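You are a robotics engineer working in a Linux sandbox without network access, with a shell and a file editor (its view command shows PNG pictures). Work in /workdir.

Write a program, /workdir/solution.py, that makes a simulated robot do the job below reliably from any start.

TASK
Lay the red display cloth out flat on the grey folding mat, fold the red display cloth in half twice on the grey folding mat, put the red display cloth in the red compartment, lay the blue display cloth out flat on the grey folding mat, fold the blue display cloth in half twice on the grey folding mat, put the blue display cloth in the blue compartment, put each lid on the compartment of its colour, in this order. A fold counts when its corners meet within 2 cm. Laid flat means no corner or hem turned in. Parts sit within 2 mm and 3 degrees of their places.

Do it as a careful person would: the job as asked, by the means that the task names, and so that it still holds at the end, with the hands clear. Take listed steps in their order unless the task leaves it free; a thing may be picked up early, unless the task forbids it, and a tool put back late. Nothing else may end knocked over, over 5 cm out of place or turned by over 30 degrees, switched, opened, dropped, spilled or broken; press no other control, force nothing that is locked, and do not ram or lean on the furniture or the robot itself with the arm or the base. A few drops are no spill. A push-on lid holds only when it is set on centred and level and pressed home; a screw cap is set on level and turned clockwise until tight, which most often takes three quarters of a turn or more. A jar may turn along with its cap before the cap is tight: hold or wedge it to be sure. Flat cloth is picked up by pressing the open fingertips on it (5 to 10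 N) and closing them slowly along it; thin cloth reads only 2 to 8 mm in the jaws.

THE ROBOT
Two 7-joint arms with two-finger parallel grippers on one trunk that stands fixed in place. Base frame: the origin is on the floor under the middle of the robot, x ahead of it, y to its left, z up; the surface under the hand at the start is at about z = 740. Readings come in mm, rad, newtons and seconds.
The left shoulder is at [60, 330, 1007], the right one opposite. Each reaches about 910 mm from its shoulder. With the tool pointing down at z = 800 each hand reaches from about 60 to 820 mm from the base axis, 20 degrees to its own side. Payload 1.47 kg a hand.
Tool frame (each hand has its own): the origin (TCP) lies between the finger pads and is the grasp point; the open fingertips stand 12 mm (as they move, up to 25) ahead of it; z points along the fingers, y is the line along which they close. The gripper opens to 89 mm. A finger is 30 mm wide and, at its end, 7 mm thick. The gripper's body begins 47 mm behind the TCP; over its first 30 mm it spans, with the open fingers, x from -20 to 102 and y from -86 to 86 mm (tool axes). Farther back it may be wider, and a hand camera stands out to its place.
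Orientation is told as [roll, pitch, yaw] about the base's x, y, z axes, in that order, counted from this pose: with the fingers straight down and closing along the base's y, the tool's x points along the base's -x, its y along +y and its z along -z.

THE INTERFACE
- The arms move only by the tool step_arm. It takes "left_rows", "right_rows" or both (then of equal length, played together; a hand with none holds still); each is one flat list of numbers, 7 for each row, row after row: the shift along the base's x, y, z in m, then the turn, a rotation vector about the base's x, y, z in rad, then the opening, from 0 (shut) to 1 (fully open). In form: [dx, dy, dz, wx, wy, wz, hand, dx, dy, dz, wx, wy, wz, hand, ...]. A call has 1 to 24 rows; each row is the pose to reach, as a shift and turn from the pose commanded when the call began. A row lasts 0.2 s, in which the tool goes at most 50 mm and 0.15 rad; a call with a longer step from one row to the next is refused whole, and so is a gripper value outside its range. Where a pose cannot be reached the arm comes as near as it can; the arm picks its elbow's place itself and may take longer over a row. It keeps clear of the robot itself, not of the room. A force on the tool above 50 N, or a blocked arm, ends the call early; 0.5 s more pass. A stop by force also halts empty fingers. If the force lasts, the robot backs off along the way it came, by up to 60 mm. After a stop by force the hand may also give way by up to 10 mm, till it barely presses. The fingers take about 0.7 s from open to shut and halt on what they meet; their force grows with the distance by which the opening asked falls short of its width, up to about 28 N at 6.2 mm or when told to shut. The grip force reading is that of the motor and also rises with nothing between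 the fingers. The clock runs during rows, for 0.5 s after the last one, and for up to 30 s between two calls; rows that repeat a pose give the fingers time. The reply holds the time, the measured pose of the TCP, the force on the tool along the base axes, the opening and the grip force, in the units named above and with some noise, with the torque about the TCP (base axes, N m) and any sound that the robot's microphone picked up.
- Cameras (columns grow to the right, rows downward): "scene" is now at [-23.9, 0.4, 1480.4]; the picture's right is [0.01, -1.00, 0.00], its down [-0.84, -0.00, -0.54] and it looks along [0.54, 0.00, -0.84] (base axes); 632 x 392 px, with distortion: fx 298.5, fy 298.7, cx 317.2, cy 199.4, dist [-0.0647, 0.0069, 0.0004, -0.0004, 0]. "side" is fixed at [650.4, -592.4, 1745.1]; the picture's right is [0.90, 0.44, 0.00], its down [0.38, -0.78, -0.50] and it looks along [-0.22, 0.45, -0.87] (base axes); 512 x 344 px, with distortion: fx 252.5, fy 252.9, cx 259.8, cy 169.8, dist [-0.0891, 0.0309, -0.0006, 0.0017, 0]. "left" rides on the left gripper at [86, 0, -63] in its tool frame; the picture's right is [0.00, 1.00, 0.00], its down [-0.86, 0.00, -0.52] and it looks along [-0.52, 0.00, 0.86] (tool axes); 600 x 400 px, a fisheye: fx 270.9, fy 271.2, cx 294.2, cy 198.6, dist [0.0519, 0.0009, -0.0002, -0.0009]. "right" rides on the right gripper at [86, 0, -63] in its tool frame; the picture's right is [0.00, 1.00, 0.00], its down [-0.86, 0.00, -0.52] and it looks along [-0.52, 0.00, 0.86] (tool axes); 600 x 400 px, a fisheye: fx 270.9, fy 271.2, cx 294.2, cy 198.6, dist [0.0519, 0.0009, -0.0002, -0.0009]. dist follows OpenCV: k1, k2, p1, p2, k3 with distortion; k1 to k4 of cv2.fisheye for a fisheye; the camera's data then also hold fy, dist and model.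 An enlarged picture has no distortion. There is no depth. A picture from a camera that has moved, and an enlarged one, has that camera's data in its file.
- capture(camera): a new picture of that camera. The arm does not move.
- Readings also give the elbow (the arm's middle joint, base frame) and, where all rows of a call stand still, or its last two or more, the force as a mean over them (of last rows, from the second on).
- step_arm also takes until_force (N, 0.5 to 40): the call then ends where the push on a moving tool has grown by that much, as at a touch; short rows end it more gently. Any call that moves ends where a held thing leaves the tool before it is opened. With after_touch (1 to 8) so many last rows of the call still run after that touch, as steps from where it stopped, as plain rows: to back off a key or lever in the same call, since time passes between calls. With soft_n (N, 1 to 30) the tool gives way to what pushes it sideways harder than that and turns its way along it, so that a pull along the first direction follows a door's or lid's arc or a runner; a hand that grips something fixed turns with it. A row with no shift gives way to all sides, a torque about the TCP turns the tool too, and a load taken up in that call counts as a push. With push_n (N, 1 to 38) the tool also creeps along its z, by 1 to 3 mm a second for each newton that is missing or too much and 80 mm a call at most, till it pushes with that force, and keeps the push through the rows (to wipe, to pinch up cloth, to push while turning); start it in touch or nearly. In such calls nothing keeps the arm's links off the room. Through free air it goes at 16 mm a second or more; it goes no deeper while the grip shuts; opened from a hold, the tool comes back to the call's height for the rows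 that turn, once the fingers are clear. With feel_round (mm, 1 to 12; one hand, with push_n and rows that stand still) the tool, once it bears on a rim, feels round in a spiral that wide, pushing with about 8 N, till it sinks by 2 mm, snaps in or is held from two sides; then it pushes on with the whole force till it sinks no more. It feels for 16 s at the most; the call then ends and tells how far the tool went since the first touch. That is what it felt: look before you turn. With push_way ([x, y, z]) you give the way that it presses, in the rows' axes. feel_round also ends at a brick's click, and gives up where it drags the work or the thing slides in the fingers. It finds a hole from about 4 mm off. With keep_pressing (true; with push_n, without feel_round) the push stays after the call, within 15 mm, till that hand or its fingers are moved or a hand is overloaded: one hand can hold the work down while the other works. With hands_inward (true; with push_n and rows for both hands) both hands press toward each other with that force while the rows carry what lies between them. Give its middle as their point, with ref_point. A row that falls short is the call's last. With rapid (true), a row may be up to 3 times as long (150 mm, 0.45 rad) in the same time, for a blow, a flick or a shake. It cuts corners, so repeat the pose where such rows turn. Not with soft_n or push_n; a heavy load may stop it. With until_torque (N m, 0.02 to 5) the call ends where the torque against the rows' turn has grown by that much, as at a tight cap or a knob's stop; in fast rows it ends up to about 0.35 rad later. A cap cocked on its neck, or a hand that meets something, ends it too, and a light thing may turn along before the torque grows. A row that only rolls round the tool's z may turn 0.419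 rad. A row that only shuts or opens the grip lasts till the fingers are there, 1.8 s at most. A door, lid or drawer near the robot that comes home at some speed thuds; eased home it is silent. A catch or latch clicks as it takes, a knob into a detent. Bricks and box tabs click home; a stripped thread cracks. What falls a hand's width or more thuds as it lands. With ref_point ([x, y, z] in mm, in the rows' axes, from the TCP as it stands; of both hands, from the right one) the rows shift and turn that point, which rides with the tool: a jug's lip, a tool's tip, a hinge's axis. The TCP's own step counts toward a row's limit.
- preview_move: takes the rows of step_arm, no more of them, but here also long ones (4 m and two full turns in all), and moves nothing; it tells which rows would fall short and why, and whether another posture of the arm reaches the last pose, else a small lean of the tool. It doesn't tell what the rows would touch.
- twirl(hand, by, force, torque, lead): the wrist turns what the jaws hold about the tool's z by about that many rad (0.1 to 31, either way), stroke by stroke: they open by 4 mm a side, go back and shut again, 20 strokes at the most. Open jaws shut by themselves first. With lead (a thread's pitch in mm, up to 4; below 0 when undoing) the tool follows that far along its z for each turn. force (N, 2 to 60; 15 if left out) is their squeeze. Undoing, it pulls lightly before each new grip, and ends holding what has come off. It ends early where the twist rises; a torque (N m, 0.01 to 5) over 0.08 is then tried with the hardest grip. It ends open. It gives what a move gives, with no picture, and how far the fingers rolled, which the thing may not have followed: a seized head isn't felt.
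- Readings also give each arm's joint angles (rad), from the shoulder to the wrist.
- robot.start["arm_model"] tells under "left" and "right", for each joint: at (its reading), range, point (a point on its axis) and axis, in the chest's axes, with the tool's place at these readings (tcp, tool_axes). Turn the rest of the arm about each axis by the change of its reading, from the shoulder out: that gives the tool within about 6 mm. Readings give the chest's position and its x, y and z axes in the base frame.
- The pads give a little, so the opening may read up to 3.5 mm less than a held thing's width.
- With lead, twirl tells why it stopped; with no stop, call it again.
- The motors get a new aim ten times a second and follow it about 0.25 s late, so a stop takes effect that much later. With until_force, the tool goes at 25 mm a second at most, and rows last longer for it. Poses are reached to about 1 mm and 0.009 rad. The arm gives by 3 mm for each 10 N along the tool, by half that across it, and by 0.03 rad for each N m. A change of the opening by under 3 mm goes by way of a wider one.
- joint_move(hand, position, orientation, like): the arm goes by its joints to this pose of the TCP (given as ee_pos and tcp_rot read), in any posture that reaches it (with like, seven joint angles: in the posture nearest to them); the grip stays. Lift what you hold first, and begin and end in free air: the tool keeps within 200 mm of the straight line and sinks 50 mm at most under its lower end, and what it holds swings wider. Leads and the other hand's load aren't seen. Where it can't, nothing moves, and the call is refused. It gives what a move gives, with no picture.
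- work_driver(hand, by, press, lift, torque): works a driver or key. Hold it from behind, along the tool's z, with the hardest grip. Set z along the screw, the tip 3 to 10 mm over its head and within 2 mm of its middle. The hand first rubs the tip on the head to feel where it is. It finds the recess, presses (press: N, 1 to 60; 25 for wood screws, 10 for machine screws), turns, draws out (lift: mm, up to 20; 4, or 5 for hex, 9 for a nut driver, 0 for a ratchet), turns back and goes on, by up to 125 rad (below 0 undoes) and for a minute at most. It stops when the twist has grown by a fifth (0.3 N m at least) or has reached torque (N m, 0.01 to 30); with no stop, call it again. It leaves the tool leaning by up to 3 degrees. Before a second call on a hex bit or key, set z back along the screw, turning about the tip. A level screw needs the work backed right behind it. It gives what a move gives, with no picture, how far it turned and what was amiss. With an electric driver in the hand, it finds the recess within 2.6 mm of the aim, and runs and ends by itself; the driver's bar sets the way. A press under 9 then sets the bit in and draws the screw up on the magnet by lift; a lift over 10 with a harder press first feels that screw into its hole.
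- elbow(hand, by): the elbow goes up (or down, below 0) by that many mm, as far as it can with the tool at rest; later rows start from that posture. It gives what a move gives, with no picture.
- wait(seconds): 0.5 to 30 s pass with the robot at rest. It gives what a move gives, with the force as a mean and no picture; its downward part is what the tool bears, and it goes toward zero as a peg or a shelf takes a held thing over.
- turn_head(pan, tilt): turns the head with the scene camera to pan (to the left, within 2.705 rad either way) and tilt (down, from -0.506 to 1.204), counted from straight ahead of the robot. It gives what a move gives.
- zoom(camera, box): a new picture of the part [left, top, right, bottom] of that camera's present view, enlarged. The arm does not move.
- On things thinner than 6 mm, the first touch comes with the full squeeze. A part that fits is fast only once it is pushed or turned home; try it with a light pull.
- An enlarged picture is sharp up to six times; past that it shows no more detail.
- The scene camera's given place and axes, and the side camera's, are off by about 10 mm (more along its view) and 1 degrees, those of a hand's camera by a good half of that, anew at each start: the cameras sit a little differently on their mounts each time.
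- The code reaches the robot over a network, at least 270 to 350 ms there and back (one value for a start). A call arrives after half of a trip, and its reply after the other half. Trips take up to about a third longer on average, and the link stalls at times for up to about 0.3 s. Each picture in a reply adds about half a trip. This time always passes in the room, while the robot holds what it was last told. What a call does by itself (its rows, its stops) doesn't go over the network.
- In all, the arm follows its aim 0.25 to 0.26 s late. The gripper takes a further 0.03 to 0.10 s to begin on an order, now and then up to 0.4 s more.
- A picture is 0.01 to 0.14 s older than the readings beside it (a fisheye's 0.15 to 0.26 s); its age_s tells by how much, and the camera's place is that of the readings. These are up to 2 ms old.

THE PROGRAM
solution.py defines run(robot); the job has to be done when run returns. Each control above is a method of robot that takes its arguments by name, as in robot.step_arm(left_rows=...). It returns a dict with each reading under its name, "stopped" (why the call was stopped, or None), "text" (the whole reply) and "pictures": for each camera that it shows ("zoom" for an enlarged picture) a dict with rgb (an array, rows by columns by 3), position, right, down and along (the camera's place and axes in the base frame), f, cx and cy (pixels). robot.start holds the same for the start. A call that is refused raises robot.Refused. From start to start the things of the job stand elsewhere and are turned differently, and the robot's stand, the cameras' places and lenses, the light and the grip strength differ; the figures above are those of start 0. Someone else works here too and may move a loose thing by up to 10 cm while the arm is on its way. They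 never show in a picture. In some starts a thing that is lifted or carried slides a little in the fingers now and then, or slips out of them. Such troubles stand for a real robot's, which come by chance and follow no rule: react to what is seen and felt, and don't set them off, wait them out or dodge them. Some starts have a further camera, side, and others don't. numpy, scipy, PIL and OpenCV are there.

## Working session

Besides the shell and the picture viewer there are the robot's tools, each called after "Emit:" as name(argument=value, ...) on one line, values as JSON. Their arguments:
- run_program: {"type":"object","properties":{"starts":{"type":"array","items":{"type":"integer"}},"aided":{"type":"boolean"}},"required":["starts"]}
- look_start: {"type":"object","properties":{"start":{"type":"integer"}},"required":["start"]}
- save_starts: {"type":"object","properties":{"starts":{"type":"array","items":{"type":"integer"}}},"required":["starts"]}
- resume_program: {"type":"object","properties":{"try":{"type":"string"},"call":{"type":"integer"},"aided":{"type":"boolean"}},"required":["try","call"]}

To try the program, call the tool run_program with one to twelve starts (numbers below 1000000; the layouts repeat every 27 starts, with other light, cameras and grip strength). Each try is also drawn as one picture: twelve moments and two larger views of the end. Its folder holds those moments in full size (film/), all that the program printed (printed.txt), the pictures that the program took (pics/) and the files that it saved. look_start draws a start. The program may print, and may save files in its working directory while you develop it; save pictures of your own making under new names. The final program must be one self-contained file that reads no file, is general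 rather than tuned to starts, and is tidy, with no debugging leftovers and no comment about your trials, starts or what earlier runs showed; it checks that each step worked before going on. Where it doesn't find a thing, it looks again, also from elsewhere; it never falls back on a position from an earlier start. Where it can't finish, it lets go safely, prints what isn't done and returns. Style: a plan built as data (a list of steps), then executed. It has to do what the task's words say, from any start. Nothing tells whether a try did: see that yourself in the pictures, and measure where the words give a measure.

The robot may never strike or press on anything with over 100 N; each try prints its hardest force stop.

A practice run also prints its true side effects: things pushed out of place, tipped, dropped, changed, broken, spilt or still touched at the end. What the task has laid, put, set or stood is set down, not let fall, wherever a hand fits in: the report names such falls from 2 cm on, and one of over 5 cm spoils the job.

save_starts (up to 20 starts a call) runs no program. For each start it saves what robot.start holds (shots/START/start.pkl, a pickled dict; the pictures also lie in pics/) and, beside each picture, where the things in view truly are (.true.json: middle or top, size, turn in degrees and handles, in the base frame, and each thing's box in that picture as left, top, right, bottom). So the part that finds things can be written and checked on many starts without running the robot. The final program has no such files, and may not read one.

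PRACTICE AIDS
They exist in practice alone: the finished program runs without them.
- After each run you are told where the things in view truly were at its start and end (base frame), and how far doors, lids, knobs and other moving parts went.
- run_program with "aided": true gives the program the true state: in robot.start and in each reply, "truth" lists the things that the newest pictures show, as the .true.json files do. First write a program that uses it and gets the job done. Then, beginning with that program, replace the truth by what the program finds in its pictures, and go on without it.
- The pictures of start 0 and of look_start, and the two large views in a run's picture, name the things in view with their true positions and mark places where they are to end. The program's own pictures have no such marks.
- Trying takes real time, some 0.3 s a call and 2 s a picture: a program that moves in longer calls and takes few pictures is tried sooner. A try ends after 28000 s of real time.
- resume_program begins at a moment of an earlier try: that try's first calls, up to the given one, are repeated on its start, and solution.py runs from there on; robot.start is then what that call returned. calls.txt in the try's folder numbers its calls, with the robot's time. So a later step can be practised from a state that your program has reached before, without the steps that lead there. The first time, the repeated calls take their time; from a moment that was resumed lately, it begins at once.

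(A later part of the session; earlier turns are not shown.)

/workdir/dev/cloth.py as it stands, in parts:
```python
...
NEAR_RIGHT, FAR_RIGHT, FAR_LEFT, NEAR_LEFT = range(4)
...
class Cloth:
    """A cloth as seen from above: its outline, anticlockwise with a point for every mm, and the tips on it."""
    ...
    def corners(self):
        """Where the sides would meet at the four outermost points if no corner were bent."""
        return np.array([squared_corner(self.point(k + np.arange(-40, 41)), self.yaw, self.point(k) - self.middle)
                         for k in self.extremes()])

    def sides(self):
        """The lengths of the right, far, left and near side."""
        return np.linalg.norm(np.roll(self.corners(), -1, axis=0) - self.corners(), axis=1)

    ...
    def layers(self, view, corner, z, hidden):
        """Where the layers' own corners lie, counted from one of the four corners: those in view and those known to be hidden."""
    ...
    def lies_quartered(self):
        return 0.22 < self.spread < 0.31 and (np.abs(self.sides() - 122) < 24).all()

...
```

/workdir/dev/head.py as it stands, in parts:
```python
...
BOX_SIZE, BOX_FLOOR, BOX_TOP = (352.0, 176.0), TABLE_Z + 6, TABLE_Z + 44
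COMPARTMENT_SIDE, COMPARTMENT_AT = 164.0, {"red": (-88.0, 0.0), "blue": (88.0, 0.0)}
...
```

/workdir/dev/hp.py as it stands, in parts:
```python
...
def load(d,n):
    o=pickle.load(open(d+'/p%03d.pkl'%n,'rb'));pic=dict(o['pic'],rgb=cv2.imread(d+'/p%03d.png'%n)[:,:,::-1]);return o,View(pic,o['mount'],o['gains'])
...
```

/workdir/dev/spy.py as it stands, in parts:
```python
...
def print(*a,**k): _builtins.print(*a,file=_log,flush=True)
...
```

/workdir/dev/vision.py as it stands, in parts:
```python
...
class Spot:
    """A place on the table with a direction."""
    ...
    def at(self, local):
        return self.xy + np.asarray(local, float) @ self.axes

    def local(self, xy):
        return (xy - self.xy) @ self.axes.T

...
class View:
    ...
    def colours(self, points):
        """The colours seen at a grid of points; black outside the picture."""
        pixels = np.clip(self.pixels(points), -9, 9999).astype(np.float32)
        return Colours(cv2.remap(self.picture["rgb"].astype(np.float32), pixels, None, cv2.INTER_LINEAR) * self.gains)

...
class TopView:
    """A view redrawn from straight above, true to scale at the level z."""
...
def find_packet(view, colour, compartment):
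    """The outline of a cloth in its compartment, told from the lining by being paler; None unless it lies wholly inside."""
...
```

View /workdir/pics/m.png

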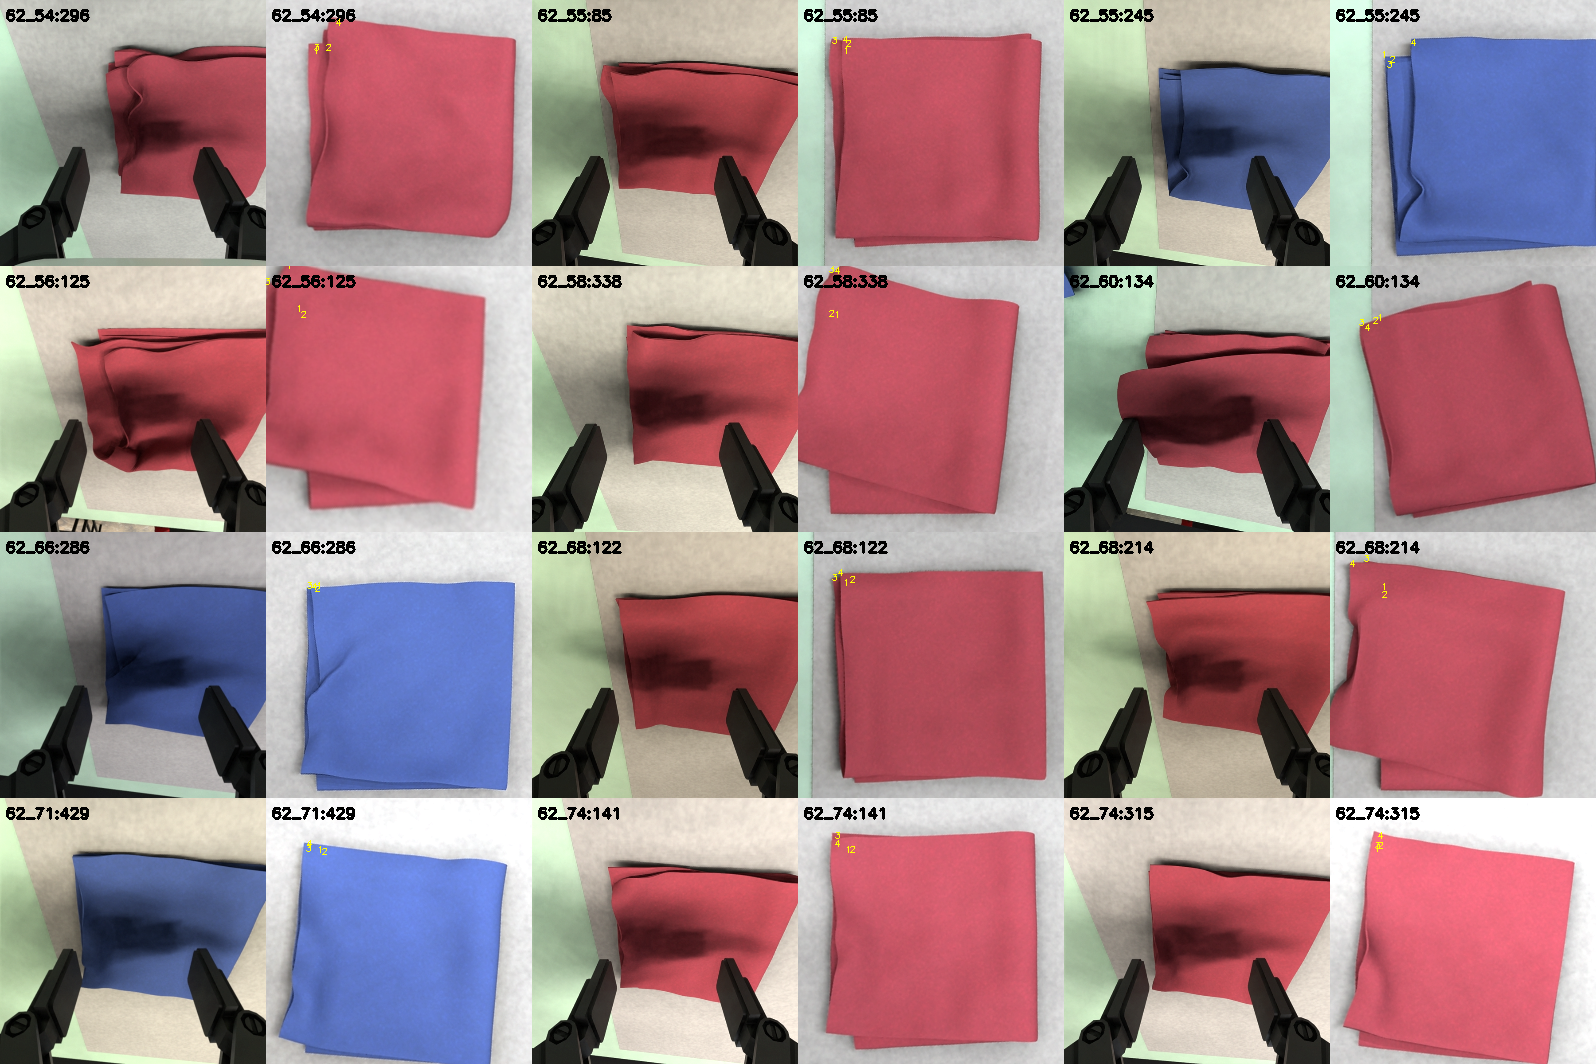

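```bash
cd /workdir; cat dev/pk.py dev/st.py | head -60; python3 dev/st.py runs/03[5-9]* runs/04[0-4]* runs/062* | cut -c1-200; grep -h "pinch<unfold" -A0 runs/062*/log.txt | wc -l; for d in runs/062*; do python3 - $d <<'E'
import sys,re
s='';
for l in open(sys.argv[1]+'/log.txt'):
    if 'pinch<unfold' in l:
        for h,n,z,F,w,g in re.findall(r'\| (.) n(\d+) \[.*?,.*?,(.*?)\] F\[.*?,.*?,(.*?)\] w(\S+) g(\d+)',l):
            if n=='17': s+=' %s F%s w%s'%(h,F,w)
            if n=='6': s+=' %s->%s/%s'%(h,w,g)
    if l.startswith('   CLOTH'):
        sp=l.split()[3]
        if s: print(sys.argv[1][-2:],last,'=>',sp,s);s=''
        last=sp
E
done | sort -k2,2 -k4,4 | awk '{k=($2>0.4)?"H":"Q"; print k,$4,$0}' | sort | cut -d' ' -f1,2,3,7-
```

```text
exec(open('/workdir/dev/hp.py').read().split('if __name__')[0])
ims=[]
for d in sys.argv[1:]:
    for l in open(d+'/log.txt'):
        if 'look_down<check_packet' in l and 'zoom' in l:
            n=int(l.split()[0][1:]);o,v=load(d,n);box=Spot(*o['box'])
            col=min(COLOURS,key=lambda c:np.linalg.norm(v.pixels(lifted(box.at(COMPARTMENT_AT[c]),750))-np.array(v.picture['rgb'].shape[1::-1])/2))
            comp=Spot(*box.at(COMPARTMENT_AT[col]),box.yaw)
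            ol=find_packet(v,col,comp);T=[x for x in o['truth'] if x['name']==col+' display cloth'][0];t=np.array(T['own_corners'])
            print(d,n,None if ol is None else (Cloth(ol).sides().round(),round(Cloth(ol).spread,2)),T['top_z'],comp.local(t[:,:2]).round().tolist(),t[:,2])
            im=v.picture['rgb'][:,:,::-1].copy()
            if ol is not None:
                for p in v.pixels(lifted(ol,750)).astype(int)[::4]: cv2.circle(im,tuple(p),1,(0,255,0),-1)
            cv2.putText(im,d[-7:]+':%d'%n,(5,20),0,.7,(255,255,255),2);ims.append(cv2.resize(im,(380,380)))
while len(ims)%4: ims.append(ims[0]*0)
cv2.imwrite('/workdir/pics/m.png',np.vstack([np.hstack(ims[i:i+4]) for i in range(0,len(ims),4)]))
import sys,glob,pickle,re,numpy as np
from scipy.spatial.distance import pdist
R=[]
for d in sys.argv[1:]:
    order=None;src=open(d+'/solution.py').read()
    if 'side_grip(NEAR, s' not in src: continue
    var='';pin=None
    for l in open(d+'/log.txt'):
        if l[0]=='#': n=int(l.split()[0][1:])
        if l.startswith('   VARIANT'): var=''.join(l.split()[1:])
        if l.startswith('   CLOTH') and '[[' in l: last=np.array(eval(l[l.index('[['):]));col=l.split()[1];sides=l[l.index('sides')+6:l.index('cut')].replace('.','');nl=n
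        if l.startswith('Done: lay'): order=[np.argmax(last[:,:2]@v) for v in((1,1),(-1,1),(-1,-1),(1,-1))]
        if re.search(r'pinch<(take|carry)_packet',l):
            k=int(re.search(r'R n(\d+)',l).group(1));w=float(re.search(r'R n.* w([\d.]+)',l).group(1))
            if w<20:
                if pin is None or pin[0]!=nl: pin=[nl,k,last[order],sides,[]]
                pin[4].append(w)
        elif pin and 'carry_packet<' in l and ' w' in l: wl=float(re.search(r'R n.* w([\d.]+)',l).group(1))
        if pin and 'look_down<check_packet' in l and 'zoom' in l:
            o=pickle.load(open(d+'/p%03d.pkl'%n,'rb'));t=np.array([x for x in o['truth'] if x['name']==col+' display cloth'][0]['own_corners'])[order]@[[0,-1,0],[1,0,0],[0,0,1]]
            c=pin[2];off=c[2:].mean(0)-c[:2].mean(0);ch=(t-t[0])-(c-c[0])
            R.append((off[0],'%s:%d %s n%d off %3.0f,%3.0f w%s>%.1f %.0f>%.0f ch %s'%(d[6:].replace('start',''),pin[0],var.replace('near',''),pin[1],*off[:2],'/'.join(map(str,pin[4])),wl,pdist(c).max(),pdist(t).max(),'|'.join('%d,%d,%d'%tuple(x) for x in ch[1:]))));pin=None
for r in sorted(R): print(r[1])
44_11:89 N n18 off -10,  4 w8.9/7.8>2.6 13>154 ch 0,13,-1|-85,94,-1|-96,112,-5
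44_18:370 N n18 off  -8,  6 w7.9/5.4>2.2 17>22 ch 4,1,2|-10,7,-3|-4,5,0
42_26:113  n19 off  -8,  6 w2.7/2.6>2.6 20>106 ch -7,3,4|-26,74,-55|-31,76,-52
44_11:275 R n18 off  -7,  3 w3.9/3.6>3.6 16>161 ch 2,16,-1|-94,108,3|-109,117,-6
44_8:223 R n18 off  -7,  3 w7.0/3.2>3.2 16>20 ch -9,7,3|-14,2,0|-10,8,-1
44_7:221 R n18 off  -6,-36 w3.5/3.2>3.2 96>51 ch -4,5,-1|-10,12,-2|13,70,26
43_19:141 14N n20 off  -6, -3 w3.6/2.9>2.9 14>114 ch -25,4,-4|-45,87,-52|-49,91,-57
42_0:234  n19 off  -6,  2 w2.5/2.5>2.5 26>98 ch -2,5,-3|-5,75,-53|-15,67,-52
42_19:138 spine n19 off  -4, 12 w3.6/3.6>3.6 27>24 ch -8,-1,1|18,1,1|-15,-15,2
44_13:102 N n18 off  -4,  2 w9.1/8.5>2.3 14>126 ch -2,2,1|-65,95,-21|-65,94,-19
42_15:199 spine n19 off  -4, 14 w6.4/3.6>3.6 32>33 ch -11,-4,0|23,3,1|-11,-20,1
44_10:131 R n18 off  -4, -6 w6.6/3.7>3.7 24>31 ch -13,7,0|-10,7,-1|-22,9,-1
42_0:110  n19 off  -3, -2 w2.2/2.2>2.2 26>115 ch 2,1,6|-25,86,-52|-37,97,-54
42_4:184  n19 off  -3,  4 w2.6/2.4>2.4 15>85 ch -20,5,-3|-17,58,-52|-20,54,-53
44_18:171 N n18 off  -2,  9 w6.9/6.5>3.5 13>126 ch 0,-5,7|-75,81,-22|-73,84,-23
42_19:254  n19 off  -1,  7 w6.3/6.3>3.3 14>38 ch -24,15,-3|-25,15,-2|-21,16,-2
44_13:306 N n18 off  -1, -0 w10.1/9.5>4.0 12>16 ch -2,3,1|-2,-2,2|-2,-6,-1
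62_66:293 R n21 off  -0,  3 w9.3/3.5>3.5 9>12 ch -5,0,0|-3,-1,1|-1,-7,2
43_2:198 14N n20 off   0,-12 w3.4/3.3>3.3 29>35 ch -22,16,-1|-21,18,0|-25,29,1
62_66:211 N n21 off   0,  0 w12.1/11.5>4.9 16>24 ch -12,7,2|-11,5,2|-14,5,2
62_54:149 R n21 off   1,  0 w9.4/5.9>5.5 17>18 ch -4,5,-1|-2,3,0|-8,2,3
42_10:212  n19 off   2,  4 w2.7/2.7>2.9 25>47 ch -9,23,-13|-26,34,-22|-24,28,-19
42_20:214  n19 off   2,  1 w4.0/3.5>3.3 10>18 ch -8,10,-3|-10,11,-3|-8,14,-2
43_14:114 26R n20 off   2,  0 w8.6/5.7>5.8 14>17 ch -5,4,0|2,0,2|-2,-6,1
42_26:234 spine n19 off   2, -3 w3.9/3.4>3.4 18>28 ch 1,-3,1|-5,-2,1|-29,-8,4
42_4:89  n19 off   2, -1 w3.7/3.7>3.3 11>10 ch -7,6,1|-5,4,-1|-6,7,1
42_20:111  n19 off   3, -3 w6.7/3.2>3.2 22>24 ch -11,3,0|-12,3,0|-15,0,2
42_24:206  n19 off   4,  6 w3.2/3.2>2.8 12>29 ch -17,12,-1|-16,11,0|-18,12,1
62_55:152 R n21 off   4,  3 w6.1/3.8>3.8 15>20 ch -11,4,2|-12,2,1|-16,8,1
42_5:103  n19 off   4, -5 w3.2/3.2>3.2 18>22 ch -18,12,1|-27,20,0|-22,18,1
43_1:137 14R n20 off   4, -6 w3.1/3.1>3.1 22>15 ch -17,8,5|-21,9,5|-21,14,6
62_71:135 N n21 off   6,-10 w5.8/3.8>3.8 25>15 ch -4,7,2|-7,7,0|-6,9,1
43_4:101 26N n20 off   6,-13 w3.3/3.3>3.3 33>15 ch -15,13,1|-19,11,1|-18,23,0
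43_2:104 26R n20 off   7, -2 w3.5/3.5>3.3 17>13 ch -12,6,1|-11,5,2|-13,9,3
44_15:100 N n18 off   8, 12 w9.8/9.8>2.7 18>134 ch -5,2,5|-63,95,-41|-66,92,-38
43_20:104 26N n20 off   8,  0 w3.6/3.3>3.3 16>13 ch -10,4,1|-11,4,2|-7,1,3
62_68:418 N n21 off   8, -3 w8.8/4.9>4.9 14>16 ch -6,1,-1|-5,2,-1|-4,1,0
62_56:247 N n21 off   9,  0 w6.8/5.4>5.4 19>24 ch -2,0,0|1,2,1|-18,7,0
42_5:225  n19 off  10,  0 w8.1/2.7>3.1 13>17 ch -3,6,1|-12,8,1|-18,14,-1
42_24:102  n19 off  12,  2 w3.4/3.2>3.2 24>28 ch -8,4,-2|-10,7,-1|-10,7,-1
43_5:127 14R n20 off  15,  8 w3.7/3.7>3.2 25>29 ch -17,13,0|-24,18,-1|-19,15,3
207
H 0.37 76  L F1 w3.4 R F1 w2.6 L->2.3/28 R->2.6/22
H 0.48 54  L F0 w1.9 R F0 w2.9 L->0.0/18 R->2.5/22
H 0.50 54  L F3 w5.6 R F4 w5.8 L->4.3/22 R->3.7/21
H 0.55 59  L F5 w6.0 R F3 w4.5 L->5.0/28 R->4.5/5
H 0.55 73  L F1 w2.7 R F2 w4.8 L->2.1/28 R->4.3/28
H 0.60 58  L F5 w4.6 R F5 w2.8 L->2.5/28 R->2.8/4
H 0.87 68  L F4 w3.9 R F3 w8.8 L->3.9/3 R->2.1/28
H 0.93 60  L F3 w3.0 R F3 w4.8 L->2.3/27 R->2.5/28
Q 0.16 71  R F4 w6.5 R->6.6/18 L F1 w2.8 L->2.8/4
Q 0.23 74  R F4 w7.0 R->6.2/12 L F0 w2.3 L->0.0/22
Q 0.24 60  R F3 w6.1 R->4.8/28 L F0 w3.4 L->0.2/22
Q 0.24 68  R F0 w3.0 R->0.0/23
Q 0.24 68  R F3 w6.7 R->5.5/28 L F0 w3.8 L->0.2/23
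Q 0.26 55  R F2 w3.0 R->3.0/5 L F3 w3.7 L->0.0/22
Q 0.28 74  R F1 w5.8 R->4.5/28 L F3 w4.1 L->4.1/4
Q 0.42 59  R F3 w4.7 R->3.7/4 L F2 w4.1 L->2.3/28
Q 0.42 59  R F5 w6.3 R->5.2/28 L F0 w2.4 L->2.4/28
Q 0.44 59  R F3 w9.4 R->3.7/28 L F1 w2.6 L->2.6/3
Q 0.52 58  R F3 w3.7 R->2.0/28 L F3 w6.2 L->4.8/27
Q 0.95 59  R F1 w8.4 R->8.4/16 L F0 w3.5 L->3.5/8
Q 0.96 58  R F2 w4.2 R->2.4/23 L F0 w2.8 L->2.3/28
Q 0.98 73  R F1 w3.7 R->2.3/28 L F2 w3.0 L->3.0/4
Q 0.99 71  R F1 w6.9 R->2.2/18 L F3 w3.1 L->2.3/28
Q 0.99 73  R F2 w2.6 R->2.0/21 L F3 w2.7 L->2.7/5
Q 0.99 76  R F3 w2.7 R->2.7/14 L F1 w3.3 L->2.3/28
Q 1.00 55  R F4 w3.3 R->3.3/4 L F3 w3.3 L->2.4/28
Q 1.00 68  R F3 w2.3 R->2.3/14 L F2 w3.3 L->2.5/28
Q 1.02 54  R F3 w2.3 R->2.1/8 L F2 w3.2 L->2.1/22
Q 1.02 55  R F1 w2.7 R->1.5/28 L F0 w2.3 L->2.3/28
Q 1.02 73  R F0 w3.6 R->2.4/28 L F0 w2.5 L->2.5/9
```

```bash
cd /workdir; cat dev/hp.py | head -20; cat > dev/pk2.py <<'E'
exec(open('/workdir/dev/hp.py').read().split('if __name__')[0])
ims=[];R=[]
for d in sys.argv[1:]:
    for l in open(d+'/log.txt'):
        if l.startswith('   CLOTH') and '[[' in l: last=np.array(eval(l[l.index('[['):]));col=l.split()[1]
        if l.startswith('Done: lay'): order=[np.argmax(last[:,:2]@v) for v in((1,1),(-1,1),(-1,-1),(1,-1))]
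        if 'look_down<check_packet' in l and 'zoom' in l:
            n=int(l.split()[0][1:]);o,v=load(d,n);box=Spot(*o['box'])
            comp=Spot(*box.at(COMPARTMENT_AT[col]),box.yaw)
            ol=find_packet(v,col,comp);t=np.array([x for x in o['truth'] if x['name']==col+' display cloth'][0]['own_corners'])[order]
            if ol is None or pdist(t).max()>45: continue
            c=Cloth(ol);lay=c.layers(v,NEAR_LEFT,BOX_FLOOR+4,());k=c.corners()[NEAR_LEFT];tag=d[6:].replace('start','')+':%d'%n
            print(tag,c.sides().round(),'%.3f'%c.spread,c.lies_quartered(),'meas %.0f true %.0f/%.0f'%(pdist(lay).max(),pdist(t[:,:2]).max(),pdist(t).max()),lay.round().astype(int).tolist(),(t-[*k,746]).round().astype(int).tolist(),comp.local(k).round())
            m=comp.at((-8,8));s=.62
            im=TopView(v,m,82,750,s).colours.rgb.clip(0,255).astype(np.uint8)[:,:,::-1].transpose(1,0,2)[::-1,::-1].copy();im=cv2.convertScaleAbs(im,alpha=1.4)
            for i,p in enumerate(t): q=(m-p[:2])/s+len(im)/2;cv2.putText(im,str(i+1),(int(q[1])-3,int(q[0])+3),0,.3,(0,255,255),1)
            for p in lay+k: q=(m-p[:2])/s+len(im)/2;cv2.circle(im,(int(q[1]),int(q[0])),1,(0,255,0),-1)
            cv2.putText(im,tag,(100,60),0,.5,(255,255,255),1);ims.append(im);R.append((d,n,col,t))
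pickle.dump(R,open('/workdir/dev/pk2.pkl','wb'))
while len(ims)%6: ims.append(ims[0]*0)
cv2.imwrite('/workdir/pics/m.png',np.vstack([np.hstack(ims[i:i+6]) for i in range(0,len(ims),6)]))
E
python3 dev/pk2.py runs/04[2-4]* runs/062* | sed 's/\. / /g; s/\.\]/]/g; s/, /,/g'
```

```text
import pickle,glob,sys,numpy as np
exec(''.join(open(f'/workdir/dev/{n}.py').read() for n in('head','motion','vision','cloth')))
def load(d,n):
    o=pickle.load(open(d+'/p%03d.pkl'%n,'rb'));pic=dict(o['pic'],rgb=cv2.imread(d+'/p%03d.png'%n)[:,:,::-1]);return o,View(pic,o['mount'],o['gains'])
def tile(v,c,half=40,z=746,label='',size=270):
    mid=c[:,:2].mean(0)-10;g=2*half/size;t=TopView(v,mid,half,z,g);L=np.log(t.colours.rgb.max(-1)+4)
    L=cv2.GaussianBlur(L,(0,0),1.2);hp=L-cv2.medianBlur((L*45).astype(np.uint8),41)/45.
    im=np.clip(150+hp*500,0,255).astype(np.uint8);im=cv2.cvtColor(im,cv2.COLOR_GRAY2BGR)[:size,:size].copy()
    for p,q in zip(v.hits(v.rays(c),z),c): cv2.circle(im,tuple(int(x) for x in (p-mid+half)/g),2,(0,255,0) if q[2]<c[:,2].max() else (0,0,255),-1)
    im=np.ascontiguousarray(im.transpose(1,0,2)[::-1,::-1]);cv2.putText(im,label,(2,12),0,.42,(0,255,255),1);return im
def sheet(ims,cols):
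    ims=ims+[ims[0]*0]*(-len(ims)%cols);cv2.imwrite('/workdir/pics/m.png',np.vstack([np.hstack(ims[i:i+cols]) for i in range(0,len(ims),cols)]))
if __name__=='__main__':
    ims=[]
    for d in sorted(glob.glob('runs/035*')):
        for l in pickle.load(open(d+'/looks.pkl','rb')):
            if l['step']=='stow':
                o,v=load(d,l['n']);c=np.array(l['truth']['own_corners']);ims.append(tile(v,c,label=d[-2:]+l['colour'][0]+str((v.position-c.mean(0)).astype(int))))
    sheet(ims[:21],7);print(v.picture['rgb'].shape,v.focal)
42_15:212 [129 135 133 132] 0.258 True meas 18 true 30/33 [[0,-17],[8,0],[5,-1]] [[122,-11,2],[129,-10,5],[103,0,2],[132,-6,16]] [-68  59]
42_19:151 [129 130 130 128] 0.258 True meas 11 true 22/24 [[1,-7],[9,0],[8,-1]] [[126,0,2],[126,0,10],[111,5,3],[131,-3,13]] [-74  53]
42_19:267 [130 139 138 132] 0.287 True meas 34 true 38/38 [[0,-8],[27,13],[0,-5]] [[25,16,4],[5,-10,1],[0,-12,12],[0,-6,13]] [-69  60]
42_20:124 [128 131 135 128] 0.265 True meas 9 true 13/24 [[1,-6],[6,-1],[9,-2]] [[7,4,3],[4,2,3],[2,-2,6],[15,-2,24]] [-70  55]
42_20:227 [129 133 133 128] 0.265 True meas 3 true 16/18 [[1,-7],[3,-4],[0,-4]] [[14,3,3],[5,-4,6],[2,-4,9],[0,-4,11]] [-78  51]
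42_24:115 [132 132 130 138] 0.271 True meas 11 true 28/28 [[-1,-13],[7,-6],[4,-5]] [[15,0,1],[9,-27,3],[1,-9,6],[8,-5,5]] [-61  76]
42_24:219 [131 136 137 143] 0.280 True meas 30 true 29/29 [[-1,-19],[24,-2],[5,-13]] [[23,-1,1],[7,-22,1],[0,-18,4],[8,-14,4]] [-63  76]
42_26:247 [132 132 144 126] 0.265 True meas 14 true 26/28 [[0,-6],[2,-4],[13,-1]] [[128,-8,1],[128,-13,4],[128,-22,13],[141,-30,12]] [-59  73]
42_4:102 [130 133 132 128] 0.269 True meas 2 true 5/10 [[0,-3],[2,-2],[0,-1]] [[6,-1,1],[1,-1,7],[1,-1,9],[3,0,10]] [-58  60]
42_5:116 [133 135 131 129] 0.272 True meas 27 true 20/22 [[0,-4],[25,7],[0,-1]] [[14,9,1],[1,9,6],[-2,-3,11],[1,-1,12]] [-64  53]
42_5:238 [129 131 133 128] 0.263 True meas 7 true 15/17 [[3,-2],[4,-1],[0,-7]] [[11,2,1],[7,-2,4],[2,0,11],[0,-8,10]] [-71  50]
43_1:150 [131 133 134 131] 0.271 True meas 10 true 13/15 [[0,-9],[6,0],[4,0]] [[9,5,1],[5,5,3],[3,-6,10],[9,0,13]] [-66  62]
43_14:127 [133 133 135 128] 0.261 True meas 5 true 17/17 [[0,-5],[2,-4],[0,0]] [[7,-4,1],[9,-6,7],[4,-3,9],[21,1,10]] [-64  55]
43_2:117 [128 132 135 127] 0.260 True meas 6 true 8/13 [[1,-2],[1,-2],[6,0]] [[9,1,1],[3,-2,5],[1,0,7],[6,1,14]] [-61  61]
43_2:211 [126 138 128 148] 0.275 False meas 31 true 33/35 [[-7,-25],[12,0],[3,-21]] [[11,4,1],[-8,-23,4],[-7,-20,5],[3,-23,22]] [-60  77]
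43_20:117 [133 132 134 130] 0.272 True meas 8 true 9/13 [[0,-4],[2,-3],[8,0]] [[5,-5,1],[5,-6,7],[0,-2,11],[9,-1,13]] [-68  58]
43_4:114 [127 132 134 135] 0.264 True meas 8 true 9/15 [[3,-11],[7,-4],[5,-4]] [[6,1,1],[0,1,10],[3,-6,12],[8,-2,16]] [-77  53]
43_5:140 [137 130 140 126] 0.273 True meas 9 true 24/29 [[0,-12],[1,-11],[0,-2]] [[26,1,1],[15,-6,1],[3,-3,11],[2,2,17]] [-67  59]
44_10:143 [122 132 132 135] 0.257 True meas 22 true 25/31 [[4,-2],[5,-2],[8,-23]] [[3,1,1],[0,-12,3],[-3,-15,4],[9,-23,19]] [-46  65]
44_13:318 [125 125 129 129] 0.247 True meas 11 true 13/16 [[1,-4],[2,-3],[11,1]] [[3,2,1],[4,-2,8],[4,-2,14],[15,-2,10]] [-73  58]
44_18:382 [126 133 132 143] 0.273 True meas 21 true 22/22 [[0,-18],[12,0],[0,-17]] [[14,0,1],[12,0,4],[2,-19,1],[2,-16,11]] [-69  74]
44_8:235 [125 132 135 123] 0.257 True meas 30 true 19/20 [[1,-7],[26,10],[9,0]] [[8,11,2],[7,9,12],[0,-6,8],[6,-3,14]] [-72  48]
62_54:161 [132 130 135 123] 0.259 True meas 19 true 8/18 [[2,-9],[7,-2],[17,2]] [[11,3,3],[7,0,3],[5,-2,4],[12,1,20]] [-80  52]
62_55:164 [135 134 133 129] 0.267 True meas 4 true 14/20 [[1,-7],[2,-6],[0,-4]] [[11,6,1],[6,-6,4],[1,-4,8],[4,-5,16]] [-65  61]
62_56:260 [132 131 138 127] 0.259 True meas 16 true 22/24 [[0,-4],[2,-2],[8,-17]] [[9,-11,1],[10,-15,3],[1,-1,9],[9,-22,17]] [-56  71]
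62_66:223 [127 133 125 135] 0.260 True meas 17 true 16/24 [[-7,-16],[2,-1],[0,-12]] [[2,1,1],[-6,-13,5],[-6,-11,6],[-1,-14,19]] [-65  66]
62_66:305 [128 133 133 125] 0.256 True meas 9 true 9/12 [[1,-5],[2,-4],[10,-2]] [[7,1,1],[6,-5,2],[3,-2,6],[12,-2,12]] [-74  54]
62_68:430 [137 132 135 129] 0.270 True meas 9 true 15/16 [[0,-5],[1,-4],[8,-1]] [[7,-5,7],[6,-16,5],[4,-5,9],[13,-3,11]] [-65  61]
62_71:147 [128 133 129 134] 0.259 True meas 10 true 13/15 [[0,-10],[8,-4],[4,-3]] [[1,-13,4],[3,-2,13],[3,-9,10],[11,-4,11]] [-69  65]
```

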